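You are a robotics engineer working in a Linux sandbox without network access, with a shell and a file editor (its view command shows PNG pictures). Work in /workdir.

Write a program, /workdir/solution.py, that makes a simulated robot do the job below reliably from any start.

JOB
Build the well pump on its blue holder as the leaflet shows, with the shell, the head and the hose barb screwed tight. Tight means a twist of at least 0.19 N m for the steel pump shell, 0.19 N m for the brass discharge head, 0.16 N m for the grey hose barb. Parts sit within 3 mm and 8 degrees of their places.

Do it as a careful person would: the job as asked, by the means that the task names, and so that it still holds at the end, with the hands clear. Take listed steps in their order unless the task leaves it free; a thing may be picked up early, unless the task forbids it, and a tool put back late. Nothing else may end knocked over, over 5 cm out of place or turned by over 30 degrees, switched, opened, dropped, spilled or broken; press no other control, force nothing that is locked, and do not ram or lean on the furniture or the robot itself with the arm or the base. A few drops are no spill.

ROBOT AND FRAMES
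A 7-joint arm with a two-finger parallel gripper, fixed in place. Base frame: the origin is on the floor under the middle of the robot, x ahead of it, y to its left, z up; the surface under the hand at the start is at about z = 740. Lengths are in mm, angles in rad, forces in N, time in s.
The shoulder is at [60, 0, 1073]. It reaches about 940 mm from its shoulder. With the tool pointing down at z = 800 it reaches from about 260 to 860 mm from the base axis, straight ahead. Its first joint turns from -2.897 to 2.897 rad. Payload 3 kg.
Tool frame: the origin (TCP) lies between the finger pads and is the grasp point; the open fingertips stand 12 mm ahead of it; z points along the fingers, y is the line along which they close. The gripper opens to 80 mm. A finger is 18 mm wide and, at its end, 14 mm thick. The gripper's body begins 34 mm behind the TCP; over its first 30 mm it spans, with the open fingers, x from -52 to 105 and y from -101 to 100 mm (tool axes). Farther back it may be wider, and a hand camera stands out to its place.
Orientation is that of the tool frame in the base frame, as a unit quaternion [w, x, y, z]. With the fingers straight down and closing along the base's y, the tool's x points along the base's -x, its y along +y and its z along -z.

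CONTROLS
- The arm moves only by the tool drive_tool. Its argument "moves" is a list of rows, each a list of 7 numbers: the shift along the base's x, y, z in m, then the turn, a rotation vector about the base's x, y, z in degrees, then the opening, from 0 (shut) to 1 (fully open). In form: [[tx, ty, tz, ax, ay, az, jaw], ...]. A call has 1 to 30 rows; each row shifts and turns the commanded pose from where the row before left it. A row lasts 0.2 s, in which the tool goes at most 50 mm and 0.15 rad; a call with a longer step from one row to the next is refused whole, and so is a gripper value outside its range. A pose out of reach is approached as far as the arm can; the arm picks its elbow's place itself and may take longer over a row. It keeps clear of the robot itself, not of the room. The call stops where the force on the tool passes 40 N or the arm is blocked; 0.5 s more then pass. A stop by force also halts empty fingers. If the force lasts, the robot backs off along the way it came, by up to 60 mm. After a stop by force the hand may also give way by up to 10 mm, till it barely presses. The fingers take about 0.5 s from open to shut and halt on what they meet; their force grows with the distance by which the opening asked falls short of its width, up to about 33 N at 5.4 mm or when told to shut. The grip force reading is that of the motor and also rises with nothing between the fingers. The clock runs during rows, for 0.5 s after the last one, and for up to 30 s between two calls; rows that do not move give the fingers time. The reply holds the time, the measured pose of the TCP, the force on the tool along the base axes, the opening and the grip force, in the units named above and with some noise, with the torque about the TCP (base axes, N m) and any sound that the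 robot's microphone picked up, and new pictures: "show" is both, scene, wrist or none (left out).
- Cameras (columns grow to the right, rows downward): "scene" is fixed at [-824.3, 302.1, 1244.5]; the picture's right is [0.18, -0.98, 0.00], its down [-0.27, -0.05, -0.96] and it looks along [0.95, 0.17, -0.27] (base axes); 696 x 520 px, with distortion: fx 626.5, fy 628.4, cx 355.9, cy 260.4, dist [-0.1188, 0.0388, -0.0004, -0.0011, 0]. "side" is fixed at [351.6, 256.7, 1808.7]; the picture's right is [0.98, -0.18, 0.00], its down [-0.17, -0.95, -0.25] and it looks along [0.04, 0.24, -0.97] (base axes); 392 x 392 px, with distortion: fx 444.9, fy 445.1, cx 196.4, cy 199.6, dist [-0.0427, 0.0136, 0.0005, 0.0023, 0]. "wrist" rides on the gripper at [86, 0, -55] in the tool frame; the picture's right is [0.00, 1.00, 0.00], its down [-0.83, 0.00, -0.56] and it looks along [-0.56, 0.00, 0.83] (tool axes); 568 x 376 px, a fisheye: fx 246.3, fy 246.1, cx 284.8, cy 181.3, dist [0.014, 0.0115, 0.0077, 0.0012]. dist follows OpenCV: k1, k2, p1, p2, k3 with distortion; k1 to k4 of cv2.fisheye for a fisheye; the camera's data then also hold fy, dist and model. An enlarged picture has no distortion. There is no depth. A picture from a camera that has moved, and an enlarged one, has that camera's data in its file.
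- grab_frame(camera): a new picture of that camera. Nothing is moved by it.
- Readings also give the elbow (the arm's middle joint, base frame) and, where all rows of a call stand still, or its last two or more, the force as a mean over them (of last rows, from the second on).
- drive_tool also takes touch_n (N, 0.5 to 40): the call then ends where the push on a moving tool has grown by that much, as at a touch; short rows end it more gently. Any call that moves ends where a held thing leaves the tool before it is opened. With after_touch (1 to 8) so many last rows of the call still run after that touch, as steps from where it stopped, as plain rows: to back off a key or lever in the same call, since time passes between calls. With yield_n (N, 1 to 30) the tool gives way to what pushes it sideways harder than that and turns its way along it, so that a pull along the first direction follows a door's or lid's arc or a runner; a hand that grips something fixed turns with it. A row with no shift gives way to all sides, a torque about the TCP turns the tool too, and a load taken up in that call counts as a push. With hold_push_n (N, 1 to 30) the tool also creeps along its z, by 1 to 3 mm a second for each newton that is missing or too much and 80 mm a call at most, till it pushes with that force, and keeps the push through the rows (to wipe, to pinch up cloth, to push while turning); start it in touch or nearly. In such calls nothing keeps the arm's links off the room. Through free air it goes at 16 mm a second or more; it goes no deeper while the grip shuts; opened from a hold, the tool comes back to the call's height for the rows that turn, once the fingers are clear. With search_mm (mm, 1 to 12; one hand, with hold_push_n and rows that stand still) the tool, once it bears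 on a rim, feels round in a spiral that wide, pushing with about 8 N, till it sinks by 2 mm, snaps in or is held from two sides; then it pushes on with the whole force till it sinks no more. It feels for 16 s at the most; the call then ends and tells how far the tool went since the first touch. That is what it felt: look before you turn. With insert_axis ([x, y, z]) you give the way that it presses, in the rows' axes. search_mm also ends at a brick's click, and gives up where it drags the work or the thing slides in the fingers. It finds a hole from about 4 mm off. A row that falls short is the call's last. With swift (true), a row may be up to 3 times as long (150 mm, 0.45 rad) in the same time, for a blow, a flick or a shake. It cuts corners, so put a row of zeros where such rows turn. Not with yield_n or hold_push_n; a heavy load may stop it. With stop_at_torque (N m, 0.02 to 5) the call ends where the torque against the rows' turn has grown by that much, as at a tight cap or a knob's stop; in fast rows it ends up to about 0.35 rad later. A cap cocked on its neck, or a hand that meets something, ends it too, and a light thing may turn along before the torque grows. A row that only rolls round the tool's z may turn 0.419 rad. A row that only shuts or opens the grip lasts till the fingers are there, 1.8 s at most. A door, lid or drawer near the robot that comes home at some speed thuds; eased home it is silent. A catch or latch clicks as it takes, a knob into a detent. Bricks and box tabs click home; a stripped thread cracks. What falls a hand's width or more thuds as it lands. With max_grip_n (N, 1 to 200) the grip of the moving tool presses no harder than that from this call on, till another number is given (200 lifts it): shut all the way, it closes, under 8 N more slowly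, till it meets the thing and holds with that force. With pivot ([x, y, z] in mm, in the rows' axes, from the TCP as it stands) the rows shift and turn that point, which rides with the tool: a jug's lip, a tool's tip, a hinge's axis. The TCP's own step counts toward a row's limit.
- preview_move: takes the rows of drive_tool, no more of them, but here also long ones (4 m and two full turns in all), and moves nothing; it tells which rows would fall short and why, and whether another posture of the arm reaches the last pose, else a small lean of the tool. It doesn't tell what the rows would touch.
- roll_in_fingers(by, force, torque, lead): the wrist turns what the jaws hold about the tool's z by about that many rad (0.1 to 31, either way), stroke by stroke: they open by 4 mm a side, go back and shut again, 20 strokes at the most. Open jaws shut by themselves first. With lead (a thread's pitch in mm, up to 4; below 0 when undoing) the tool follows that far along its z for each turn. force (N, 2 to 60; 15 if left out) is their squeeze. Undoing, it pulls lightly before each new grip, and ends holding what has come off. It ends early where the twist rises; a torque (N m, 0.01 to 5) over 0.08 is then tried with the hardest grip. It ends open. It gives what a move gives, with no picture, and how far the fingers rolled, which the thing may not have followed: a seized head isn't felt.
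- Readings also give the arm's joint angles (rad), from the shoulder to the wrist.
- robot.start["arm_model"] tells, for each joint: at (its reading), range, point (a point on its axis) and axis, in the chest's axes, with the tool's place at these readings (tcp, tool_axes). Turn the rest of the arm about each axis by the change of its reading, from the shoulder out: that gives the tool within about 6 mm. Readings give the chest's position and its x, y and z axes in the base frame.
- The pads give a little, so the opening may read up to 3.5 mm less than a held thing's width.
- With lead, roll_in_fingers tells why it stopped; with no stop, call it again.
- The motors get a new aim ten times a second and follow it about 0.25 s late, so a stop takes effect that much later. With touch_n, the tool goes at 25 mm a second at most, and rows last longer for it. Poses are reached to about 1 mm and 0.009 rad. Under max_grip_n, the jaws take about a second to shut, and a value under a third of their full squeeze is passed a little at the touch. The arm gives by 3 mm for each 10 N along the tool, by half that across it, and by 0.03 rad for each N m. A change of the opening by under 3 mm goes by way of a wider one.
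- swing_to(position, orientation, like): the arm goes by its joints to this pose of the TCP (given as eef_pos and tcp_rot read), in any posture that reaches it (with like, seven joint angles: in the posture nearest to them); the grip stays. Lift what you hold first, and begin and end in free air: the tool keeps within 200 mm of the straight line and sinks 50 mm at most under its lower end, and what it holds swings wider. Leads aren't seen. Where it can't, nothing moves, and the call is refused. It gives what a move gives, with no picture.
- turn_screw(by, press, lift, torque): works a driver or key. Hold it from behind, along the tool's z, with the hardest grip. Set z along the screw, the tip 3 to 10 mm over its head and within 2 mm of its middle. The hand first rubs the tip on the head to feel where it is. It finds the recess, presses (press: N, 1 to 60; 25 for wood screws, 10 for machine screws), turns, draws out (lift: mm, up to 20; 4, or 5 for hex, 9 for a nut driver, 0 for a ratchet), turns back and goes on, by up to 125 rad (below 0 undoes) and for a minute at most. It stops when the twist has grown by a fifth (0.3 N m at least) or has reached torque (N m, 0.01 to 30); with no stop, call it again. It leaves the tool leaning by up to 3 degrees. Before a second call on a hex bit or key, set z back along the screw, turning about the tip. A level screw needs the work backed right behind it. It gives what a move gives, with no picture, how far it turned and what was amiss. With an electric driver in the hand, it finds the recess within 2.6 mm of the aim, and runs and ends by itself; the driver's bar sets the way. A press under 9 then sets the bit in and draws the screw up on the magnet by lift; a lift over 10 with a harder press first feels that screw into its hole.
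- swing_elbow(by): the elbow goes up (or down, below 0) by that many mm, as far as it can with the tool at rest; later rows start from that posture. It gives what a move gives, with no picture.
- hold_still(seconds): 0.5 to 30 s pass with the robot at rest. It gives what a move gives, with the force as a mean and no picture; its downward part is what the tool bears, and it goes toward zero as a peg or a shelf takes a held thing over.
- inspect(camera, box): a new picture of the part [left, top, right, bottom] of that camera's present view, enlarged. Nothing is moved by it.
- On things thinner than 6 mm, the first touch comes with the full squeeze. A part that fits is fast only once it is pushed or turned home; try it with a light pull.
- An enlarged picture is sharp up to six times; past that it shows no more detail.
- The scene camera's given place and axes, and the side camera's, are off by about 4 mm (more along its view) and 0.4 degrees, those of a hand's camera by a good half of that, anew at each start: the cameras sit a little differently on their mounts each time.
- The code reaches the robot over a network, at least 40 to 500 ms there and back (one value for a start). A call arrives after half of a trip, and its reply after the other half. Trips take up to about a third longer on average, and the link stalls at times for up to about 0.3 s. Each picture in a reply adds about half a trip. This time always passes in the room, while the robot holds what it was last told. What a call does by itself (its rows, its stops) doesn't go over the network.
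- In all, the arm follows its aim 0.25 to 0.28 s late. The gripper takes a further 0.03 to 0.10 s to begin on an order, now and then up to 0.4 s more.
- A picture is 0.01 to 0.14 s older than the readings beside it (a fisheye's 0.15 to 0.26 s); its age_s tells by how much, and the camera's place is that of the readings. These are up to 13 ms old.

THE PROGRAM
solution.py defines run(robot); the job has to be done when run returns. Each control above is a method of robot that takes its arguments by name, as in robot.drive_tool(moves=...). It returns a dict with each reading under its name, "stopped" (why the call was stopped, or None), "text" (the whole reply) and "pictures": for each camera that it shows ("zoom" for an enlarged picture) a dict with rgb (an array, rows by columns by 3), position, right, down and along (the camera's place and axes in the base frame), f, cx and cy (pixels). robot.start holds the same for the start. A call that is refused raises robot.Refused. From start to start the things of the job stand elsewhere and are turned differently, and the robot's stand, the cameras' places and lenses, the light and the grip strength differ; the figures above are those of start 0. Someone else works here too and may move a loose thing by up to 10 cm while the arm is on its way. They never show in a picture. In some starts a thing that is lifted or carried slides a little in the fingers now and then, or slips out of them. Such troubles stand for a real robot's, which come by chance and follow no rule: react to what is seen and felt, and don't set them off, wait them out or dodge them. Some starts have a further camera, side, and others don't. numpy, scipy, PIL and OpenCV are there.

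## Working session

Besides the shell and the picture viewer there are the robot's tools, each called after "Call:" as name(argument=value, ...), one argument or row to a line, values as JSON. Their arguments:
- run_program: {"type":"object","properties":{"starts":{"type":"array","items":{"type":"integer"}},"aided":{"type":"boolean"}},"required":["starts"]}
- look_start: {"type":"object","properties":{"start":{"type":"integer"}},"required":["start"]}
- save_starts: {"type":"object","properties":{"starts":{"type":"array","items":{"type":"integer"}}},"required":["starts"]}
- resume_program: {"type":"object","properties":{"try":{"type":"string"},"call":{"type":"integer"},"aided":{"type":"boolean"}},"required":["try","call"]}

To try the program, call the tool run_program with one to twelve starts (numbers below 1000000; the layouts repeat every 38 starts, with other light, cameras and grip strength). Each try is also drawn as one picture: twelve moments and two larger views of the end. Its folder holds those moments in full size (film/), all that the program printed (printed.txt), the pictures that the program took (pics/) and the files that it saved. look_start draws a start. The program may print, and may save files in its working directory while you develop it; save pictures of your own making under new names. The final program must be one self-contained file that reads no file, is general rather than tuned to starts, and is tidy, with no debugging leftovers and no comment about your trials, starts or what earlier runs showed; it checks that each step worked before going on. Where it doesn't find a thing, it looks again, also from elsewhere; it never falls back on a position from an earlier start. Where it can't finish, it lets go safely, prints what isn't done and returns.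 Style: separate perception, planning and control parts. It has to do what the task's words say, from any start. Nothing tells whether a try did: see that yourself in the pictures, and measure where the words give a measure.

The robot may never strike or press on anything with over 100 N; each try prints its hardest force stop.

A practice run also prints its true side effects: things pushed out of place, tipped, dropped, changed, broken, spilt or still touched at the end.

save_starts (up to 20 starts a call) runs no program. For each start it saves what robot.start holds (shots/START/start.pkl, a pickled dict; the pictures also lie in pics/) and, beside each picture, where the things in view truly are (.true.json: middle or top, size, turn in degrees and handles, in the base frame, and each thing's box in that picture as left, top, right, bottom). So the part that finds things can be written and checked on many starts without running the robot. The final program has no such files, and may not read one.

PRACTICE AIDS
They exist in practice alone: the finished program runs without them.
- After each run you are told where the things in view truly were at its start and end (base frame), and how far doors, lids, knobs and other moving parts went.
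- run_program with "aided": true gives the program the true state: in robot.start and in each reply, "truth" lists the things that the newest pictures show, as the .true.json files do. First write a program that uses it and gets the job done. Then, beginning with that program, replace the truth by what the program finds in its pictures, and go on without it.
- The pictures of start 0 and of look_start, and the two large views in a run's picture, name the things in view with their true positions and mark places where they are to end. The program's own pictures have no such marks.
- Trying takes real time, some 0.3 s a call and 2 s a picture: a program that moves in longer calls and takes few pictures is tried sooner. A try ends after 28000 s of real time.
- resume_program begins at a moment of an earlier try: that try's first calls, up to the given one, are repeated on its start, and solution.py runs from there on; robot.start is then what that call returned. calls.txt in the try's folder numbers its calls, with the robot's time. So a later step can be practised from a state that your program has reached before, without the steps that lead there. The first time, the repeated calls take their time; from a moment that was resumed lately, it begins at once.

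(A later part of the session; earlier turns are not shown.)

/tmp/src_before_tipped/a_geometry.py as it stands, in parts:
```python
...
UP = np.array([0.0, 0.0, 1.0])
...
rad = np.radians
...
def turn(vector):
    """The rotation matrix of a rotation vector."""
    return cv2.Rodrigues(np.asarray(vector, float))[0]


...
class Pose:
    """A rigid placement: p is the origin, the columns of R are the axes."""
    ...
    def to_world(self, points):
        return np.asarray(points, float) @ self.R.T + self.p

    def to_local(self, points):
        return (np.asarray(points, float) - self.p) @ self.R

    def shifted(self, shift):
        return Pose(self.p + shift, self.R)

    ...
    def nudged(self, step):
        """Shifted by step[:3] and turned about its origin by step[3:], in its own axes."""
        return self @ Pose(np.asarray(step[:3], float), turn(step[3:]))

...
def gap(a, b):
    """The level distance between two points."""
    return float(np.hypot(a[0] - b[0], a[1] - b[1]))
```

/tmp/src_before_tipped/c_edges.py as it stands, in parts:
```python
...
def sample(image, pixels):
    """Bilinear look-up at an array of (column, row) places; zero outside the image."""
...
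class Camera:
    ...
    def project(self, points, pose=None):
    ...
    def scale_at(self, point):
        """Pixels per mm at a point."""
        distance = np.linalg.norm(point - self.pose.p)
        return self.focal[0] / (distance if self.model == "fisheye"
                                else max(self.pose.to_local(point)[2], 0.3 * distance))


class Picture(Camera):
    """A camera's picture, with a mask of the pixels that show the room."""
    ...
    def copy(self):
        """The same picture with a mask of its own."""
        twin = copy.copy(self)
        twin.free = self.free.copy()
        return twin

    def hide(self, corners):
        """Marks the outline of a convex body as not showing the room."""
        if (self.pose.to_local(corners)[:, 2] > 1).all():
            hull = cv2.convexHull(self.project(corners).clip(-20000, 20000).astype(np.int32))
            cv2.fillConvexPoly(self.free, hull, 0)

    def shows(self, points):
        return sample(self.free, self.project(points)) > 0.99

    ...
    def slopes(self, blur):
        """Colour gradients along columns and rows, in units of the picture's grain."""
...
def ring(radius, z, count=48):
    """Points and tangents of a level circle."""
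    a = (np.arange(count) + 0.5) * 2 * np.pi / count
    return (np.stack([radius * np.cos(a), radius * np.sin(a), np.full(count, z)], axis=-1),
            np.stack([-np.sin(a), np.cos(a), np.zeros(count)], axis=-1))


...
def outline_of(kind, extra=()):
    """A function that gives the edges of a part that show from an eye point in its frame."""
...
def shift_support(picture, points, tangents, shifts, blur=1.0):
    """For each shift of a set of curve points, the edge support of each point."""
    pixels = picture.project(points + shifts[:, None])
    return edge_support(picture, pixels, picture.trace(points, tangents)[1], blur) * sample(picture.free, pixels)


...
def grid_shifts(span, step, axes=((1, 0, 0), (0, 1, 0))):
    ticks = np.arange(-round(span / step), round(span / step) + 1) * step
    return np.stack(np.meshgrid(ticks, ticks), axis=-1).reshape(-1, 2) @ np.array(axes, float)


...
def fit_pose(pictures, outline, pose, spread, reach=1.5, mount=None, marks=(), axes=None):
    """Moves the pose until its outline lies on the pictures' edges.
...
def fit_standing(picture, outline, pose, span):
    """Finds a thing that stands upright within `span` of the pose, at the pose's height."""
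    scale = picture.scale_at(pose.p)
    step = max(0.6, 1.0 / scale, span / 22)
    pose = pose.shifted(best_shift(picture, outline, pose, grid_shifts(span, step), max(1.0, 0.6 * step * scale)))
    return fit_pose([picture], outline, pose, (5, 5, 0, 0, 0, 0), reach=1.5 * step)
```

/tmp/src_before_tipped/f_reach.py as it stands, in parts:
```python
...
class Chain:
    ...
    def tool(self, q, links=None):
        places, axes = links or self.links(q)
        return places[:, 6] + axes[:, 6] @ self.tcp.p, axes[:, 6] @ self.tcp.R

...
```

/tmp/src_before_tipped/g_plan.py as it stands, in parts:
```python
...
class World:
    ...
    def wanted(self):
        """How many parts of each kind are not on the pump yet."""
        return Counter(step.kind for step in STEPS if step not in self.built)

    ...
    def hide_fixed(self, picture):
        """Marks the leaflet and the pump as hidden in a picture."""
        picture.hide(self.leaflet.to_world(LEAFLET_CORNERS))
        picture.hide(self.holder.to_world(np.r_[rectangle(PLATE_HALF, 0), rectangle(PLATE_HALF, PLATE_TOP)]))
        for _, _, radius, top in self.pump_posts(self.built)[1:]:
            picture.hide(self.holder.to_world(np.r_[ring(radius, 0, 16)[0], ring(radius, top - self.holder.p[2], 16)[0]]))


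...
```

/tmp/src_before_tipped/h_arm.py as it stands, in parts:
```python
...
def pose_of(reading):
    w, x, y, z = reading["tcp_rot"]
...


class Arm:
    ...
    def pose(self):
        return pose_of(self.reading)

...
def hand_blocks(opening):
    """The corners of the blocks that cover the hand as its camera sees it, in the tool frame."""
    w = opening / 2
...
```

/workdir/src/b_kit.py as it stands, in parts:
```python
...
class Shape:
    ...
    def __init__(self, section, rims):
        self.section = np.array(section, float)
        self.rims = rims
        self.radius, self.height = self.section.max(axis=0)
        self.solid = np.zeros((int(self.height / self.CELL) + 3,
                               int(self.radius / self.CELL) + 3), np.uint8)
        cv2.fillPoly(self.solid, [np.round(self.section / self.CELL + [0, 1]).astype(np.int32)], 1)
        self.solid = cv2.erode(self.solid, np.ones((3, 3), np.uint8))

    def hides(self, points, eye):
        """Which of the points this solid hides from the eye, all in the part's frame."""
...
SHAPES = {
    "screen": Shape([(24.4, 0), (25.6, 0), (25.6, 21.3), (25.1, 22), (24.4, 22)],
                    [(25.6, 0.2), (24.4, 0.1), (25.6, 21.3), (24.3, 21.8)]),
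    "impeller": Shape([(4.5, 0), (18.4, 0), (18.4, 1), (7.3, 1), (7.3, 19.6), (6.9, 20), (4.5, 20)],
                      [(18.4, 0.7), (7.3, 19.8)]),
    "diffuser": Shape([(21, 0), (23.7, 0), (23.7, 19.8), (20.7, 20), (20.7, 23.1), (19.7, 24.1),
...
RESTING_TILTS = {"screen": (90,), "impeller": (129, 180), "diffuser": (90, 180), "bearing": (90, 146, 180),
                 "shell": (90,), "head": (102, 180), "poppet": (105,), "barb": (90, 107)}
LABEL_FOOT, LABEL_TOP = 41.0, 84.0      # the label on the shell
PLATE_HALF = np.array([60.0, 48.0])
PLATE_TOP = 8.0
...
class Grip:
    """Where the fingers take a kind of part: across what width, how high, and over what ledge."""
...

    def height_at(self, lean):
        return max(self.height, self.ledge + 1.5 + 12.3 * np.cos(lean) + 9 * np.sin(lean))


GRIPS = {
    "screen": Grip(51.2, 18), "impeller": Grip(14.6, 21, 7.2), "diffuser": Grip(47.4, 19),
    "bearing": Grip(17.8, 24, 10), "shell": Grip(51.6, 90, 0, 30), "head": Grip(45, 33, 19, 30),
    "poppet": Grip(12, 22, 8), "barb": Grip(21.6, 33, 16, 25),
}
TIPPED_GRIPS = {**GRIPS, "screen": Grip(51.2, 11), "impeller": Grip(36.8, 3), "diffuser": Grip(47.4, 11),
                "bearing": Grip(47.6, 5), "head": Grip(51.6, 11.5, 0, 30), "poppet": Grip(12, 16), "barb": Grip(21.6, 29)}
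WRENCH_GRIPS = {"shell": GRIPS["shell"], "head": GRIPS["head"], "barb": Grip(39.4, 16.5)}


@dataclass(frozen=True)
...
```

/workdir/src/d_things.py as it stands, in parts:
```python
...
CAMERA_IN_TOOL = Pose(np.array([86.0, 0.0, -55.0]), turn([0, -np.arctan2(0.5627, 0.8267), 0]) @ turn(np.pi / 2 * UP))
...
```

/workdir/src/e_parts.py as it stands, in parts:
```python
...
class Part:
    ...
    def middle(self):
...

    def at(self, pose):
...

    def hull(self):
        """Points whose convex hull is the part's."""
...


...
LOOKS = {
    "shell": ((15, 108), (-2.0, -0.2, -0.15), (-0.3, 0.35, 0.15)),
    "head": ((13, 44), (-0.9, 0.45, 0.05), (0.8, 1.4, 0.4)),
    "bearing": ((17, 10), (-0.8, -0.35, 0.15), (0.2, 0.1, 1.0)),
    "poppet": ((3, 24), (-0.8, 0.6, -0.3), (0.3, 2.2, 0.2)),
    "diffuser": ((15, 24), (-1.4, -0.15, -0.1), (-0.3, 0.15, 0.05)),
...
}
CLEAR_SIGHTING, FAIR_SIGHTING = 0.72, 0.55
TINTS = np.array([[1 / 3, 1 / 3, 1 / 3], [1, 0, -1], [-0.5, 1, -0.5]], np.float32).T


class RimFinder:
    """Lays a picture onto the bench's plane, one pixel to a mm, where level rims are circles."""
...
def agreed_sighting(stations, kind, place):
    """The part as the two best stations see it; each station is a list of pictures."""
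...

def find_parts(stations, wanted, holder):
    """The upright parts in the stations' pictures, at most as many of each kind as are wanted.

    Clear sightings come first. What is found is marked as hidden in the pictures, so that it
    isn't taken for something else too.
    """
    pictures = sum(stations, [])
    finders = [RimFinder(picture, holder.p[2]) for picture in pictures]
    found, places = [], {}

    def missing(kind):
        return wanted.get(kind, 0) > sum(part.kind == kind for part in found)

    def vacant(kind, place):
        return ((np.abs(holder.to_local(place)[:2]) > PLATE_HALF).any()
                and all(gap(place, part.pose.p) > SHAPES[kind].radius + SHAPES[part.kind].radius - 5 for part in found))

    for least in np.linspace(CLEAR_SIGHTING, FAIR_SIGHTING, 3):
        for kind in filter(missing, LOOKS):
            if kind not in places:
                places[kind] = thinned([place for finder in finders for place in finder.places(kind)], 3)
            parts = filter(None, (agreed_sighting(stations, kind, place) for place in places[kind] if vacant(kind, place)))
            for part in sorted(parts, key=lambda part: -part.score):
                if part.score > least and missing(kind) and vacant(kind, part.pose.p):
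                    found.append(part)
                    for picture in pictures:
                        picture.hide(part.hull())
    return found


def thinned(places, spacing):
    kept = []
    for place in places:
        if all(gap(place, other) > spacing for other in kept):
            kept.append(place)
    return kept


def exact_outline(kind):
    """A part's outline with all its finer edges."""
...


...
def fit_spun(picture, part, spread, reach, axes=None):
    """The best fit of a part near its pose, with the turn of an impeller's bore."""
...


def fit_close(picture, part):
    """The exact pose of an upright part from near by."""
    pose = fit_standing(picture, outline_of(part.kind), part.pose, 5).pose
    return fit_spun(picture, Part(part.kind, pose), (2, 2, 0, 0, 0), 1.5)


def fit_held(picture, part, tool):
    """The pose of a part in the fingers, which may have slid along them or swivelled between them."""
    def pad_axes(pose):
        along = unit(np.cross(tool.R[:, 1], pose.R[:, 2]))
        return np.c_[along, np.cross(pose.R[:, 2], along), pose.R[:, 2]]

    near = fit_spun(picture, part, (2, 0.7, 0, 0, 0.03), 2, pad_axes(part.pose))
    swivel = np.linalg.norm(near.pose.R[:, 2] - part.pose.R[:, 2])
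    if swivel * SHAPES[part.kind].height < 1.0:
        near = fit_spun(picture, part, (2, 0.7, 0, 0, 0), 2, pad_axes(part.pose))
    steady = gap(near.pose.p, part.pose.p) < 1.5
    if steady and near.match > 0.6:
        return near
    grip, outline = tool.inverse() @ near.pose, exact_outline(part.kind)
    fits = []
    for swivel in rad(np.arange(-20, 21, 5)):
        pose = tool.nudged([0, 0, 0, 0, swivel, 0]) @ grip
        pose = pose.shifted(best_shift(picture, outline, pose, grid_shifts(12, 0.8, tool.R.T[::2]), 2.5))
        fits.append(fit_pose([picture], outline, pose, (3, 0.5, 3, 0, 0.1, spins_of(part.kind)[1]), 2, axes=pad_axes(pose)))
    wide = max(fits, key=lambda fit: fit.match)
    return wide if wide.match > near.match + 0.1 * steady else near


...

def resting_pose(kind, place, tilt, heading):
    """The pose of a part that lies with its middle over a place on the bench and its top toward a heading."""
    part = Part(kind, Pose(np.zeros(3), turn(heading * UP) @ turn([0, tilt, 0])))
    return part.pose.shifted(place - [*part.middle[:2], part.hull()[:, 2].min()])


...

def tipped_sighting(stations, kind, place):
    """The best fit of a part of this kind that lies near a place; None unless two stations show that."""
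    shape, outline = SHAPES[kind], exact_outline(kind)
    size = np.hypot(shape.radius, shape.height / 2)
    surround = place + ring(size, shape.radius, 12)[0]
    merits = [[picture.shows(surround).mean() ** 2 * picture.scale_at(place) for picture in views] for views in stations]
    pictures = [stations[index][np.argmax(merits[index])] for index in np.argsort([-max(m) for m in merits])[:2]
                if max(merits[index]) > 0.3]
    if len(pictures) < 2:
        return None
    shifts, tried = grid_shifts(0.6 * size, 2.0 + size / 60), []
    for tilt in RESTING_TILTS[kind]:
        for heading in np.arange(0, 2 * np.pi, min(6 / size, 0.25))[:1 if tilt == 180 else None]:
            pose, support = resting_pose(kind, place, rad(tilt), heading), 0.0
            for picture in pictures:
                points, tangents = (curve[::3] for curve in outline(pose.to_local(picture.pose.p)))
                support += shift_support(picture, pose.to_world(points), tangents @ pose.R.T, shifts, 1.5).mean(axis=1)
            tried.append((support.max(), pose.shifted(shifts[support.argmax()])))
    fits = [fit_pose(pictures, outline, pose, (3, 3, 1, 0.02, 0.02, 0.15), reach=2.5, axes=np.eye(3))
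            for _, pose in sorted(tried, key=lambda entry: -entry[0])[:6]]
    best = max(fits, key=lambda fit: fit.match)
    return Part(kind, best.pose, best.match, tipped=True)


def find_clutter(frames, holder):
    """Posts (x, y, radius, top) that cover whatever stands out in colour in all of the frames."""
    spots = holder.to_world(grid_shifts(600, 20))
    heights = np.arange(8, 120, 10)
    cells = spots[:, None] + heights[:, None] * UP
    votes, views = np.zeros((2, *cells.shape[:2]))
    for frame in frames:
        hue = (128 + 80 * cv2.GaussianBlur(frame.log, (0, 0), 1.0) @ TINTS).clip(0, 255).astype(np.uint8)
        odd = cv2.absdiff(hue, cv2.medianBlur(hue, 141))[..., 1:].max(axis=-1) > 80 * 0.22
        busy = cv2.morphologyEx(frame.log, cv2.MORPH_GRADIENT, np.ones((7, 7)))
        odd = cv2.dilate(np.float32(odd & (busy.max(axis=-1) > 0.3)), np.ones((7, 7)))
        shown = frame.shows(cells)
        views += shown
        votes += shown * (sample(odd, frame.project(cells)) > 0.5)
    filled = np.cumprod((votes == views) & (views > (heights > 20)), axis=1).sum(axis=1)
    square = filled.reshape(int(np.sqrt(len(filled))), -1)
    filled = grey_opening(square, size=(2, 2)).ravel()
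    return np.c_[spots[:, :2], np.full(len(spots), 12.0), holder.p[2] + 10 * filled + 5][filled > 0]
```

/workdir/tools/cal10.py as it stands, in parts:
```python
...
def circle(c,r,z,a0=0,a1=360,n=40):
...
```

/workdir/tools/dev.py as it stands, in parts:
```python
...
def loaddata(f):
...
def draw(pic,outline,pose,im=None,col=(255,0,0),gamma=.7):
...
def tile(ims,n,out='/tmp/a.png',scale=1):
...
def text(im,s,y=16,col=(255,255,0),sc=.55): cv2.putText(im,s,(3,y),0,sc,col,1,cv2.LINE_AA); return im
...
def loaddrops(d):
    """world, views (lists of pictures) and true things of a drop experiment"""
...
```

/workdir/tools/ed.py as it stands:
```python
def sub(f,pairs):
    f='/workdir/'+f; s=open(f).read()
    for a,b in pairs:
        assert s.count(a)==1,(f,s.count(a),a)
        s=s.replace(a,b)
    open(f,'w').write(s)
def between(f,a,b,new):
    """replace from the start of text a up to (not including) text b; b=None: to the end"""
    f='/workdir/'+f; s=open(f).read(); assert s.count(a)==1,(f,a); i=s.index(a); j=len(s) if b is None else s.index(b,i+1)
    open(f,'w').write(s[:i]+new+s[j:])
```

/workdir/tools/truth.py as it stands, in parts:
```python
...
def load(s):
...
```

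```bash
cd /workdir; sed -n 1,40p runs/027_start1/log.txt | cut -c1-330; cat runs/027_start1/calls.txt | sed -n 44,60p | cut -c1-200; ls runs/027_start1
```

```text
[3 t8.0 c1] fit_holder [599.21 368.   739.71] 0.86
[27 t19.6 c8] leaflet [-69.1 225.1   0. ] 0.71
[41 t44.2 c10] holder [603.15 369.76 740.3 ] -0.783 mount [ 0.33 -2.73 -3.31  2.33  1.08  5.2 ]
[41 t44.2 c16] leaflet [-74.5 226.6   0. ] 0.65
[41 t44.2 c34] survey 14 she[658 241]0.93 hea[770 181]0.94 bea[642  98]0.85 pop[807 383]0.97 dif[538 650]0.94 dif[610 554]0.92 dif[447 330]0.89 dif[472 434]0.86 imp[759 307]0.91 imp[552 479]0.88 imp[503 580]0.87 imp[377 473]0.83 scr[916 228]0.88 bar[501 246]0.62
[41 t44.2 c34] == step 2 (screen)
[41 t44.2 c50]  take shell [658. 241.] [130. -53.] lean 0 head 138 cost 0.3
[46 t82.3 c51]   close 0.61 [-0.52 -0.94]
[51 t88.3 c51]     sound ['heard: thud']
[51 t89.6 c51]   taken op 45.5 held [ 0.13 -0.06 89.6 ]
[52 t89.6 c51]     drive_tool STOP stopped in row 1: the held thing left the tool; the commanded pose is now the measured one [657.0, 240.2, 961.4] F [0.7, 0.2, 0.9] T [0.01, -0.04, -0.01] op 0.0 {}
[55 t95.5 c52] SETBACK put_down the shell has left the fingers
[112 t176.5 c133] survey 13 hea[771 182]0.97 bea[642  99]0.92 pop[807 383]0.98 dif[538 651]0.96 dif[609 554]0.95 dif[471 434]0.94 dif[446 330]0.94 imp[759 307]0.92 imp[552 479]0.91 imp[502 581]0.90 imp[377 473]0.85 bar[435 245]0.75 scr[916 227]0.92
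[112 t176.5 c133] == step 2 (screen)
[112 t176.5 c136]  take screen [916. 227.] [322. 120.] lean 48 head -12 cost 5.0
[117 t217.4 c136]   close 0.43 [ 0.24 -0.07]
[124 t226.8 c136]   taken op 52.7 held [-9.94  0.04 15.7 ]
[127 t231.4 c138]   inhand 0.69 161 [ 1.22 -0.41 -0.51] [-0. -1.  0.]
[128 t231.4 c138]     drive_tool STOP stopped in row 9: the force on the tool changed by as much as was asked; the commanded pose now lies on the row's line, as far along as the tool got [556.5, 189.0, 779.4] F [-0.8, -0.1, 1.4] T [0.17, -0.07, 0.03] op 52.7 {}
[128 t238.3 c138] SETBACK put_down the hand was stopped on its way
[132 t245.8 c139]   inhand 0.69 161 [-0. -0. -0.] [0. 0. 0.]
[133 t245.8 c139]     drive_tool STOP stopped in row 9: the force on the tool changed by as much as was asked; the commanded pose now lies on the row's line, as far along as the tool got [556.3, 190.3, 779.7] F [-0.5, -0.4, 1.0] T [0.1, -0.07, 0.05] op 52.7 {}
[133 t251.8 c139] SETBACK put_down the hand was stopped on its way
[137 t259.2 c139]   inhand 0.69 161 [ 0. -0.  0.] [0. 0. 0.]
[138 t259.2 c139]     drive_tool STOP stopped in row 9: the force on the tool changed by as much as was asked; the commanded pose now lies on the row's line, as far along as the tool got [556.9, 189.9, 779.4] F [-1.5, -0.2, 3.1] T [0.29, -0.1, 0.13] op 52.7 {}
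[138 t265.0 c139] SETBACK put_down the hand was stopped on its way
[142 t272.5 c140]   inhand 0.7 161 [ 0. -0.  0.] [0. 0. 0.]
[143 t272.5 c140]     drive_tool STOP stopped in row 9: the force on the tool changed by as much as was asked; the commanded pose now lies on the row's line, as far along as the tool got [556.5, 190.0, 779.4] F [-0.8, 0.0, 2.3] T [0.26, -0.13, 0.06] op 52.7 {}
[143 t278.4 c140] SETBACK put_down the hand was stopped on its way
[147 t286.0 c141]   inhand 0.7 161 [ 0. -0.  0.] [0. 0. 0.]
[148 t286.0 c141]     drive_tool STOP stopped in row 9: the force on the tool changed by as much as was asked; the commanded pose now lies on the row's line, as far along as the tool got [557.2, 190.7, 779.6] F [-1.4, -0.7, 3.0] T [0.27, -0.12, 0.13] op 52.7 {}
[148 t291.7 c141] SETBACK put_down the hand was stopped on its way
[152 t299.2 c141]   inhand 0.7 161 [ 0. -0.  0.] [0. 0. 0.]
[153 t299.2 c141]     drive_tool STOP stopped in row 9: the force on the tool changed by as much as was asked; the commanded pose now lies on the row's line, as far along as the tool got [557.0, 190.5, 779.7] F [-0.9, -0.4, 3.6] T [0.44, -0.21, -0.04] op 52.7 {}
[153 t304.9 c141] SETBACK put_down the hand was stopped on its way
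[157 t312.4 c142]   inhand 0.69 161 [ 0. -0.  0.] [0. 0. 0.]
[158 t312.4 c142]     drive_tool STOP stopped in row 9: the force on the tool changed by as much as was asked; the commanded pose now lies on the row's line, as far along as the tool got [556.3, 190.7, 779.6] F [-1.1, 0.2, 1.7] T [0.24, -0.11, 0.01] op 52.7 {}
[158 t318.1 c142] SETBACK put_down the hand was stopped on its way
[162 t325.6 c142]   inhand 0.7 161 [ 0.   -0.01  0.  ] [0. 0. 0.]
[163 t325.6 c143]     drive_tool STOP stopped in row 9: the force on the tool changed by as much as was asked; the commanded pose now lies on the row's line, as far along as the tool got [556.8, 190.3, 779.9] F [-2.5, -0.5, 3.2] T [0.42, -0.19, 0.05] op 52.7 {}
44 78.2 s drive_tool
45 82.3 s drive_tool
46 82.4 s inspect
47 83.5 s drive_tool
48 86.0 s drive_tool
49 86.8 s drive_tool
50 88.3 s drive_tool
51 89.6 s drive_tool
52 91.3 s drive_tool
53 92.4 s drive_tool
54 94.5 s swing_to
55 95.5 s drive_tool
56 96.5 s drive_tool
57 97.8 s drive_tool
58 98.6 s drive_tool
59 100.1 s drive_tool
60 106.8 s swing_to
calls.txt
film
film.png
log.txt
looks.pkl
pics
printed.txt
solution.py
state2.pkl
```

```bash
cd /workdir; cat > /tmp/dd.py <<'E'
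exec(open('/workdir/tools/dev.py').read())
for s in (0,4,9,12,13):
    w,views,T,drops=loaddrops(f'/workdir/runs/029_start{s}')
    out=[]
    for k,wild,p in drops:
        x=min((x for x in T if x['kind']==k),key=lambda x:gap(x['centre'],p),default=None)
        out.append(f"{k[:3]}{'W' if wild else 's'}{p[2]-740:.0f}:"+(f"t{x['tilt']:.0f},d{gap(x['centre'],p):.0f},z{x['centre'][2]-740:.0f}" if x else 'none'))
    print(s,' '.join(out))
E
python3 /tmp/dd.py; sed -n 150,160p runs/022_start3/calls.txt; grep -E "^\[1(4[0-9]|5[0-9]|6[0-9]|8[0-9]|9[0-9]) " runs/022_start3/log.txt | cut -c1-400
```

```text
0 sheW216:t90,d102,z27 scrW165:t0,d1030,z-729 beas136:t0,d0,z10 difs226:t0,d63,z12 pops166:t0,d0,z12 imps153:t0,d1,z10 impW163:t0,d94,z10 difW162:t180,d145,z12 heas169:t0,d1,z22 barW168:t107,d143,z16
4 sheW187:t90,d50,z27 beas213:t0,d1,z10 imps187:t0,d0,z10 impW164:t0,d57,z10 difs138:t0,d0,z12 scrW163:t0,d215,z11 difW168:t0,d66,z12
9 sheW166:t90,d96,z27 pops180:t0,d0,z12 scrW164:t0,d201,z11 barW177:t107,d154,z16 difs193:t0,d1,z12 beaW167:t0,d34,z10 impW154:t0,d127,z10 difW164:t180,d96,z12
12 sheW197:t64,d82,z48 bars171:t0,d0,z22 impW144:t129,d38,z11 beaW141:t0,d36,z10 imps198:t0,d2,z10 scrs189:t0,d1,z11 heaW165:t102,d43,z24 difs164:t0,d0,z12 pops198:t0,d0,z12
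13 sheW195:t0,d50,z54 impW166:t0,d41,z10 heas200:t0,d1,z22 impW164:t54,d64,z20 scrW164:t180,d53,z11 difW165:t180,d73,z12 beaW168:t0,d424,z-730 pops237:t0,d0,z12 difs132:t0,d0,z12
150 275.5 s drive_tool
151 276.6 s drive_tool
152 277.8 s drive_tool
153 278.9 s drive_tool
154 280.0 s drive_tool
155 284.5 s drive_tool
156 286.0 s drive_tool
157 287.7 s drive_tool
158 289.9 s swing_to
159 291.2 s drive_tool
160 291.7 s inspect
[141 t264.1 c46]   taken op 13.9 held [-6.52  0.   22.51]
[144 t267.6 c46]   inhand 0.72 76 [ 0.54 -0.06  0.14] [-0.37  1.7   2.15]
[155 t280.0 c46]     drive_tool STOP stopped in row 17: the force on the tool changed by as much as was asked; the commanded pose now lies on the row's line, as far along as the tool got [228.1, -531.1, 896.2] F [-0.5, -1.0, 0.3] T [-0.04, -0.01, 0.01] op 12.8 {}
[156 t284.5 c46]     drive_tool STOP stopped in row 1: the force on the tool passed its limit at 40 N (the readings are from after the stop); the commanded pose is now the measured one [228.2, -530.2, 909.2] F [0.6, -2.3, 0.5] T [0.0, 0.01, 0.07] op 13.0 {}
[156 t286.0 c46] SETBACK put_on the hand was stopped on its way
[157 t286.0 c46]     drive_tool STOP stopped in row 3: the held thing left the tool; the commanded pose is now the measured one [227.4, -531.9, 943.3] F [-0.3, 0.5, 0.2] T [0.02, 0.0, 0.02] op 0.0 {}
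[160 t291.2 c47]   inhand 0.29 32 [ 10.53   0.44 -12.34] [ 2.1  -0.34  0.45]
[160 t291.2 c47] SETBACK put_down the impeller has left the fingers
```

```bash
cd /workdir; cat > /tmp/e1.py <<'E'
exec(open('/workdir/tools/ed.py').read())
between('src/e_parts.py','def resting_pose(','def tipped_sighting(','''def resting_pose(kind, place, axes):
    """The pose of a part with the given axes that touches the bench, with its middle over a place on it."""
    part = Part(kind, Pose(np.zeros(3), axes))
    return part.pose.shifted(place - [*part.middle[:2], part.hull()[:, 2].min()])


class EdgeMap:
    """How many edges the pictures show round each spot of the bench."""
    CELL = 6.0

    def __init__(self, pictures, holder):
        self.spots = holder.to_world(grid_shifts(540, self.CELL))
        points = self.spots + 15 * UP
        total, views = np.zeros((2, len(points)))
        for picture in pictures:
            shown = picture.shows(points)
            if shown.any():
                strength = sum(slope * slope for slope in picture.slopes(1.0)).sum(axis=-1)
                edges = strength / (strength + 5.0 ** 2) * cv2.erode(picture.free, np.ones((7, 7)))
                edges = cv2.GaussianBlur(edges, (0, 0), self.CELL * picture.scale_at(points[shown].mean(axis=0)))
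                total += shown * sample(edges, picture.project(points))
                views += shown
        self.density = (total / (views + 0.5)).reshape(int(np.sqrt(len(points))), -1)

    def new_places(self, earlier, size):
        """The places where a thing of about this size has turned up since an earlier map, the likeliest first."""
        gain = cv2.GaussianBlur(self.density - earlier.density, (0, 0), 0.4 * size / self.CELL)
        peaks = ((gain >= cv2.dilate(gain, np.ones((7, 7)))) & (gain > 0.02)).ravel()
        return self.spots[peaks][np.argsort(-gain.ravel()[peaks])]


''')
sub('src/e_parts.py',[("pose, support = resting_pose(kind, place, rad(tilt), heading), 0.0","pose, support = resting_pose(kind, place, turn(heading * UP) @ turn([0, rad(tilt), 0])), 0.0")])
sub('src/b_kit.py',[("        self.radius, self.height = self.section.max(axis=0)\n","        self.radius, self.height = self.section.max(axis=0)\n        self.size = np.hypot(self.radius, self.height / 2)\n")])
E
python3 /tmp/e1.py
cat >> tools/dev.py <<'E'
def firstviews(d):
    """the pictures of a run's first survey, by station"""
    st=pickle.load(open(f'{d}/state2.pkl','rb')); looks=pickle.load(open(f'{d}/looks.pkl','rb'))
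    files=sorted((f for f in glob.glob(f'{d}/pics/*.png') if '/000_' not in f),key=lambda f:int(os.path.basename(f).split('_')[0]))
    out=[]; last=None
    for f,n in zip(files,sorted(looks)):
        r=looks[n]; tool=pose_of(r); p=Picture(loaddata(f),tool@CAMERA_IN_TOOL); p.pose=p.given.nudged(st['mount'])
        for c in hand_blocks(r['opening']): p.hide(tool.to_world(c))
        if p.model=='fisheye': out.append([p])
        elif out and n==last+1: out[-1].append(p)
        else: n=-5
        last=n
    return out,[Part(k,Pose(p,R)) for k,p,R in st['parts']]
E
cat > /tmp/tip.py <<'E'
exec(open('/workdir/tools/dev.py').read())
np.set_printoptions(precision=2,suppress=True)
for s in sys.argv[1:]:
    d=f'/workdir/runs/029_start{s}'
    w,views,T,drops=loaddrops(d); t=time.time()
    v0,p0=firstviews(d); pics=[p for v in v0 for p in v[1:]]
    for p in pics:
        w.hide_fixed(p)
        for q in p0: p.hide(q.hull())
    before=EdgeMap(pics,w.holder); del v0,pics
    st=[[p.copy() for p in v[1:]] for v in views]
    for p in sum(st,[]): w.hide_fixed(p)
    found=find_parts(st,w.wanted(),w.holder)
    for p in found:
        x=min((x for x in T if x['kind']==p.kind),key=lambda x:gap(x['centre'],p.pose.p),default=None)
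        if x is None or gap(x['centre'],p.pose.p)>6 or x['tilt']>3: print(s,'FALSE upright',p.kind,w.holder.to_local(p.pose.p).round(),round(p.score,2),x and (x['tilt'],round(gap(x['centre'],p.pose.p))))
    print(s,'upright',len(found),round(time.time()-t))
    after=EdgeMap(sum(st,[]),w.holder)
    pickle.dump((before.density,after.density),open(f'/tmp/em{s}.pkl','wb'))
    for kind in sorted({x['kind'] for x in T if x['tilt']>3 and x['centre'][2]>700}):
        t=time.time(); pl=after.new_places(before,SHAPES[kind].size); x=next(x for x in T if x['tilt']>3 and x['kind']==kind); out=[]
        k=int(np.argmin([gap(p,x['centre']) for p in pl]))
        for i,p in enumerate(pl[:6]):
            r=tipped_sighting(st,kind,p)
            if r: out.append(f"{r.score:.2f}"+(f"*({gap(r.middle,x['centre']):.0f},{np.degrees(r.pose.tilt):.0f})" if gap(r.middle,x['centre'])<25 else ''))
        print(' ',kind,x['tilt'],'places',len(pl),'rank',k,round(gap(pl[k],x['centre'])),' '.join(out),round(time.time()-t),'s',flush=True)
E
export OMP_NUM_THREADS=1; (python3 /tmp/tip.py 0 4 9 > /tmp/o1 2>&1 &  python3 /tmp/tip.py 12 13 > /tmp/o2 2>&1; wait); cat /tmp/o1 /tmp/o2
```

```text
0 FALSE upright diffuser [-219. -164.    0.] 0.75 (180, 2)
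0 FALSE upright impeller [100.  76.   0.] 0.58 (0, 196)
0 upright 11 55
  barb 107 places 72 rank 3 27 0.32 0.33 0.29*(12,92) 6 s
  diffuser 180 places 85 rank 40 33 0.24 0.31 0.30 3 s
  impeller 129 places 95 rank 0 6 0.51*(3,130) 0.26 0.43 2 s
  shell 90 places 25 rank 0 24 0.58*(1,90) 0.20 0.30 0.24 8 s
4 upright 11 42
  shell 90 places 31 rank 0 19 0.73*(2,88) 0.27 0.37 7 s
9 FALSE upright diffuser [-150.  108.    0.] 0.95 (180, 1)
9 upright 10 40
  barb 107 places 83 rank 1 17 0.39 0.67*(1,106) 0.31 4 s
  diffuser 180 places 88 rank 40 34 0.47 0.31 0.28 3 s
  head 102 places 71 rank 0 13 0.68*(0,102) 0.31 0.30 3 s
  shell 90 places 34 rank 1 31 0.31 0.69*(0,89) 0.26 4 s
12 FALSE upright impeller [ 381. -372.    0.] 0.58 (0, 589)
12 upright 12 49
  head 102 places 62 rank 0 13 0.66*(1,101) 0.20 0.20 5 s
  impeller 129 places 106 rank 4 14 0.38 0.19 0.68*(0,130) 3 s
  shell 64 places 26 rank 2 54 0.30 0.25*(12,91) 0.28 0.21 9 s
13 FALSE upright diffuser [-173. -109.    0.] 0.81 (180, 2)
13 FALSE upright screen [220.  67.   0.] 0.92 (180, 1)
13 upright 12 42
  diffuser 180 places 81 rank 18 34 0.23 0.30 2 s
  impeller 54 places 102 rank 6 13 0.26 1 s
  screen 180 places 76 rank 19 38 0.25 0.32 2 s
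```

```bash
cd /workdir; grep -H END runs/02[57]*/log.txt; python3 - <<'E'
from PIL import Image; import glob
print({Image.open(f).size for f in glob.glob('/workdir/runs/027_start1/pics/*.png')[:80]})
E
```

```text
runs/025_start15/log.txt:[553 t985.9 c89] END 495 MB
runs/025_start19/log.txt:[575 t988.4 c99] END 495 MB
runs/025_start24/log.txt:[308 t422.3 c62] END 495 MB
runs/025_start3/log.txt:[497 t1101.8 c79] END 495 MB
runs/025_start31/log.txt:[633 t1092.7 c85] END 495 MB
runs/025_start7/log.txt:[499 t1071.8 c76] END 495 MB
runs/027_start1/log.txt:[181 t374.4 c144] END 818 MB
runs/027_start11/log.txt:[568 t1038.7 c104] END 496 MB
runs/027_start13/log.txt:[536 t1225.3 c93] END 496 MB
runs/027_start16/log.txt:[585 t1128.8 c109] END 649 MB
runs/027_start20/log.txt:[515 t956.3 c88] END 495 MB
runs/027_start24/log.txt:[1148 t1527.6 c153] END 496 MB
runs/027_start33/log.txt:[537 t1065.9 c84] END 495 MB
{(568, 568), (392, 392), (696, 520), (568, 376)}
```

```bash
cd /workdir; cat > /tmp/e2.py <<'E'
exec(open('/workdir/tools/ed.py').read())
sub('src/b_kit.py',[
("LABEL_FOOT, LABEL_TOP = 41.0, 84.0      # the label on the shell\n","LABEL_HEIGHTS = (70, 74, 78, 82)        # where the shell bears its blue label, and would not if upside down\n"),
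('''
    def height_at(self, lean):
        return max(self.height, self.ledge + 1.5 + 12.3 * np.cos(lean) + 9 * np.sin(lean))
''',''),
('''TIPPED_GRIPS = {**GRIPS, "screen": Grip(51.2, 11), "impeller": Grip(36.8, 3), "diffuser": Grip(47.4, 11),
                "bearing": Grip(47.6, 5), "head": Grip(51.6, 11.5, 0, 30), "poppet": Grip(12, 16), "barb": Grip(21.6, 29)}
''','''TIPPED_GRIPS = {
    **GRIPS, "screen": Grip(51.2, 13), "impeller": Grip(36.8, 4), "diffuser": Grip(47.4, 13),
    "bearing": Grip(47.6, 7), "head": Grip(51.6, 15, 0, 30),
}
''')])
between('src/e_parts.py','def find_parts(','def thinned(','''def find_parts(stations, wanted, holder, bare=None):
    """The parts in the stations' pictures, at most as many of each kind as are wanted.

    Clear sightings come first. What is found is marked as hidden in the pictures, so that it
    isn't taken for something else too. Tipped parts are sought last, given the bare bench's EdgeMap.
    """
    pictures = sum(stations, [])
    finders = [RimFinder(picture, holder.p[2]) for picture in pictures]
    found, places = [], {}

    def missing(kind):
        return wanted.get(kind, 0) > sum(part.kind == kind for part in found)

    def vacant(kind, place):
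        return ((np.abs(holder.to_local(place)[:2]) > PLATE_HALF).any()
                and all(gap(place, part.middle) > SHAPES[kind].radius + SHAPES[part.kind].radius - 5 for part in found))

    for least in np.linspace(CLEAR_SIGHTING, FAIR_SIGHTING, 3):
        for kind in filter(missing, LOOKS):
            if kind not in places:
                places[kind] = thinned([place for finder in finders for place in finder.places(kind)], 3)
            parts = [agreed_sighting(stations, kind, place) for place in places[kind] if vacant(kind, place)]
            if bare and least == FAIR_SIGHTING:
                parts += [tipped_sighting(stations, kind, place)
                          for place in EdgeMap(pictures, holder).new_places(bare, SHAPES[kind].size)[:10]]
            for part in sorted(filter(None, parts), key=lambda part: -part.score):
                if part.score > least and missing(kind) and (part.tipped or vacant(kind, part.pose.p)):
                    found.append(part)
                    for picture in pictures:
                        picture.hide(part.hull())
                    if part.tipped:
                        break
    return found


''')
between('src/e_parts.py','def fit_close(','def fit_held(','''def fit_lying(pictures, kind, pose):
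    return fit_pose(pictures, exact_outline(kind), pose, (3, 3, 1, 0.02, 0.02, 0.15), reach=2.5, axes=np.eye(3))


def fit_close(picture, part):
    """The exact pose of a part on the bench from near by."""
    pose = fit_standing(picture, outline_of(part.kind), part.pose, 5).pose
    if part.tipped:
        return fit_lying([picture], part.kind, pose)
    return fit_spun(picture, part.at(pose), (2, 2, 0, 0, 0), 1.5)


''')
between('src/e_parts.py','def tipped_sighting(','def find_clutter(','''def shell_by_label(pictures, pose):
    """The shell's pose as given or with its ends swapped, whichever has the label in its place."""
    shape = SHAPES["shell"]
    band = np.concatenate([ring(shape.radius, z)[0] for z in LABEL_HEIGHTS])

    def blueness(pose):
        colours = np.concatenate([picture.colours(pose.to_world(band[~shape.hides(band, pose.to_local(picture.pose.p))]))
                                  for picture in pictures])
        return np.mean(colours[:, 2] - colours[:, 0])

    return max(pose, pose.nudged([0, 0, shape.height, np.pi, 0, 0]), key=blueness)


def tipped_sighting(stations, kind, place):
    """The best fit of a part of this kind that lies near a place; None unless two stations show that."""
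    shape, outline = SHAPES[kind], exact_outline(kind)
    surround = place + ring(shape.size, shape.radius, 12)[0]

    def merit(picture):
        return picture.shows(surround).mean() ** 2 * picture.scale_at(place)

    pictures = sorted((max(views, key=merit) for views in stations), key=merit)[:-3:-1]
    if len(pictures) < 2 or merit(pictures[1]) < 0.3:
        return None
    shifts, tried = grid_shifts(0.8 * shape.size, 2.0 + shape.size / 60), []
    for tilt in RESTING_TILTS[kind]:
        for heading in np.arange(0, 2 * np.pi, 6 / shape.size)[:1 if tilt == 180 else None]:
            pose, support = resting_pose(kind, place, turn(heading * UP) @ turn([0, rad(tilt), 0])), 0.0
            for picture in pictures:
                points, tangents = (curve[::3] for curve in outline(pose.to_local(picture.pose.p)))
                support += shift_support(picture, pose.to_world(points), tangents @ pose.R.T, shifts, 1.5).mean(axis=1)
            tried.append((support.max(), pose.shifted(shifts[support.argmax()])))
    best = max((fit_lying(pictures, kind, pose) for _, pose in sorted(tried, key=lambda entry: -entry[0])[:6]),
               key=lambda fit: fit.match)
    pose = shell_by_label(pictures, best.pose) if kind == "shell" else best.pose
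    return Part(kind, pose, best.match + TIPPED_ALLOWANCE, tipped=True)


''')
sub('src/e_parts.py',[("CLEAR_SIGHTING, FAIR_SIGHTING = 0.72, 0.55\n","CLEAR_SIGHTING, FAIR_SIGHTING = 0.72, 0.55\nTIPPED_ALLOWANCE = 0.08     # by how much a tipped part's edges match less well than an upright one's\n")])
E
python3 /tmp/e2.py
cat > /tmp/tip.py <<'E'
exec(open('/workdir/tools/dev.py').read())
np.set_printoptions(precision=2,suppress=True)
ims=[]
for s in sys.argv[1:]:
    d=f'/workdir/runs/029_start{s}'
    w,views,T,drops=loaddrops(d); t=time.time()
    v0,p0=firstviews(d); pics=[p for v in v0 for p in v[1:]]
    for p in pics:
        w.hide_fixed(p)
        for q in p0: p.hide(q.hull())
    before=EdgeMap(pics,w.holder); del v0,pics
    st=[[p.copy() for p in v[1:]] for v in views]
    for p in sum(st,[]): w.hide_fixed(p)
    found=find_parts(st,w.wanted(),w.holder,before)
    print(s,len(found),round(time.time()-t),'s; true tipped',[(x['kind'],x['tilt']) for x in T if x['tilt']>3])
    for p in found:
        x=min((x for x in T if x['kind']==p.kind),key=lambda x:gap(x['centre'],p.middle),default=None)
        if p.tipped or x is None or gap(x['centre'],p.middle)>6 or x['tilt']>3:
            print('  ',p.kind,p.tipped,round(np.degrees(p.pose.tilt)),w.holder.to_local(p.middle).round(),round(p.score,2),'true',x and (x['tilt'],round(gap(x['centre'],p.middle))),flush=True)
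            pic=max((q for v in views for q in v[1:]),key=lambda q:q.shows(p.hull()).mean()**3*q.scale_at(p.middle))
            im=draw(pic,exact_outline(p.kind),p.pose); u,v=pic.project(p.pose.to_world(SHAPES[p.kind].height*UP)); cv2.circle(im,(int(u),int(v)),4,(0,255,0),-1)
            u,v=pic.project(p.middle).astype(int); im=np.pad(im,((110,110),(110,110),(0,0)))[v:v+220,u:u+220]; ims.append(text(im.copy(),f'{s} {p.kind} {p.score:.2f}'))
pickle.dump(ims,open(f'/tmp/ims{sys.argv[1]}.pkl','wb'))
E
export OMP_NUM_THREADS=1; (python3 /tmp/tip.py 0 4 9 > /tmp/o1 2>&1 &  python3 /tmp/tip.py 12 13 > /tmp/o2 2>&1; wait); cat /tmp/o1 /tmp/o2
python3 -c "
exec(open('/workdir/tools/dev.py').read())
tile(pickle.load(open('/tmp/ims0.pkl','rb'))+pickle.load(open('/tmp/ims12.pkl','rb')),5)"
```

```text
0 13 74 s; true tipped [('diffuser', 180), ('impeller', 129), ('shell', 90), ('barb', 107)]
   diffuser False 0 [-219. -164.   12.] 0.75 true (180, 2)
   shell True 90 [ 78. 165.  25.] 0.66 true (90, 1)
   impeller True 130 [  63. -176.   11.] 0.59 true (129, 3)
   barb True 107 [100.  76.  16.] 0.65 true (107, 0)
4 13 66 s; true tipped [('shell', 90)]
   shell True 88 [219. 100.  26.] 0.81 true (90, 2)
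   diffuser True 91 [ 200. -310.   23.] 0.56 true (0, 356)
9 13 74 s; true tipped [('impeller', 126), ('diffuser', 180), ('shell', 90), ('head', 102), ('barb', 107)]
   diffuser False 0 [-150.  108.   12.] 0.95 true (180, 1)
   shell True 89 [268. 122.  29.] 0.77 true (90, 0)
   head True 102 [331. -26.  26.] 0.76 true (102, 0)
   barb True 106 [ 126. -104.   15.] 0.75 true (107, 1)
12 13 90 s; true tipped [('impeller', 129), ('shell', 64), ('head', 102)]
   head True 101 [ -59. -152.   23.] 0.74 true (102, 1)
   impeller True 130 [-193. -163.   12.] 0.77 true (129, 0)
13 12 53 s; true tipped [('screen', 180), ('impeller', 54), ('diffuser', 180)]
   diffuser False 0 [-173. -109.   12.] 0.81 true (180, 2)
   screen False 0 [220.  67.  11.] 0.92 true (180, 1)
```

View /tmp/a.png

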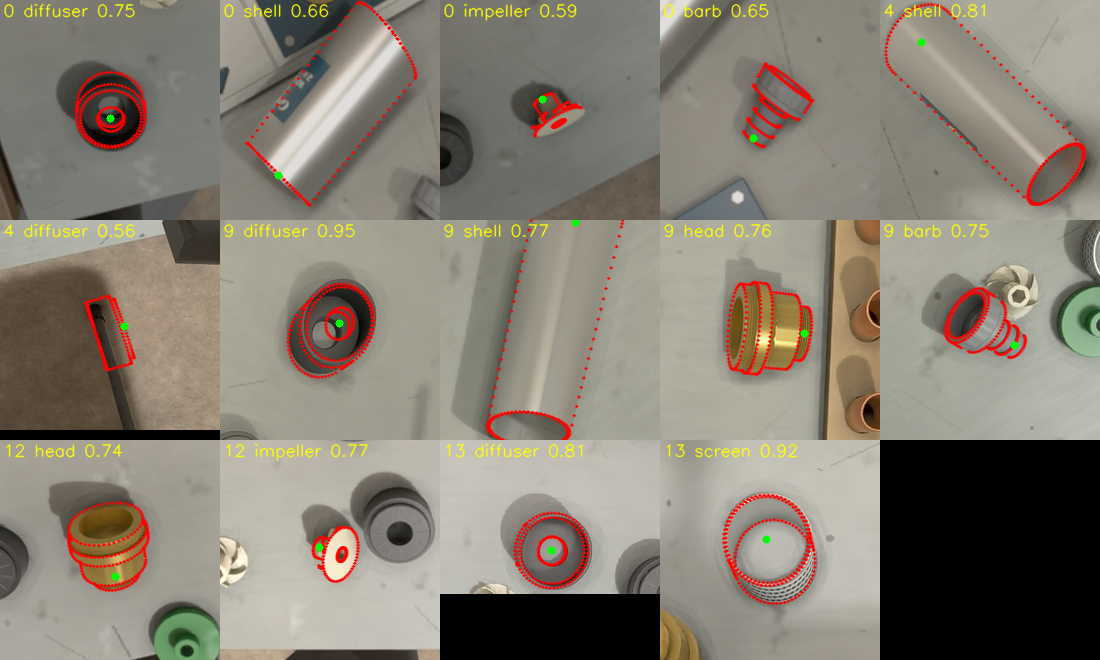

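```bash
cd /workdir; cat > /tmp/inv.py <<'E'
exec(open('/workdir/tools/dev.py').read())
for s in sys.argv[1:]:
    d=f'/workdir/runs/029_start{s}'
    w,views,T,drops=loaddrops(d)
    for n in (3,):
      st=[v[1:] for v in views[:n]]
      out=[]
      for x in T:
        if x['kind']!='diffuser' or x['centre'][2]<700: continue
        place=np.r_[x['centre'][:2],w.holder.p[2]]; shape=SHAPES['diffuser']
        surround = place + ring(shape.size, shape.radius, 12)[0]
        merit=lambda p:p.shows(surround).mean()**2*p.scale_at(place)
        pics=sorted((max(v,key=merit) for v in st),key=merit)[:-3:-1]
        up=Pose(place,np.eye(3)); dn=up.nudged([0,0,shape.height,np.pi,0,0])
        a,b=(fit_lying(pics,'diffuser',p).match for p in (up,dn))
        out.append(f"{x['tilt']:.0f}:{a:.2f}/{b:.2f}")
      print(s,out)
E
export OMP_NUM_THREADS=1; python3 /tmp/inv.py 0 4 9 12 13
```

```text
0 ['180:0.42/0.74', '0:0.69/0.48', '0:0.69/0.53', '0:0.66/0.64']
4 ['0:0.70/0.52', '0:0.72/0.51', '0:0.68/0.56']
9 ['0:0.72/0.54', '0:0.74/0.48', '0:0.71/0.52', '180:0.54/0.81']
12 ['0:0.71/0.50', '0:0.70/0.40', '0:0.63/0.48', '0:0.71/0.54']
13 ['0:0.72/0.48', '0:0.69/0.47', '180:0.53/0.82', '0:0.82/0.60']
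```

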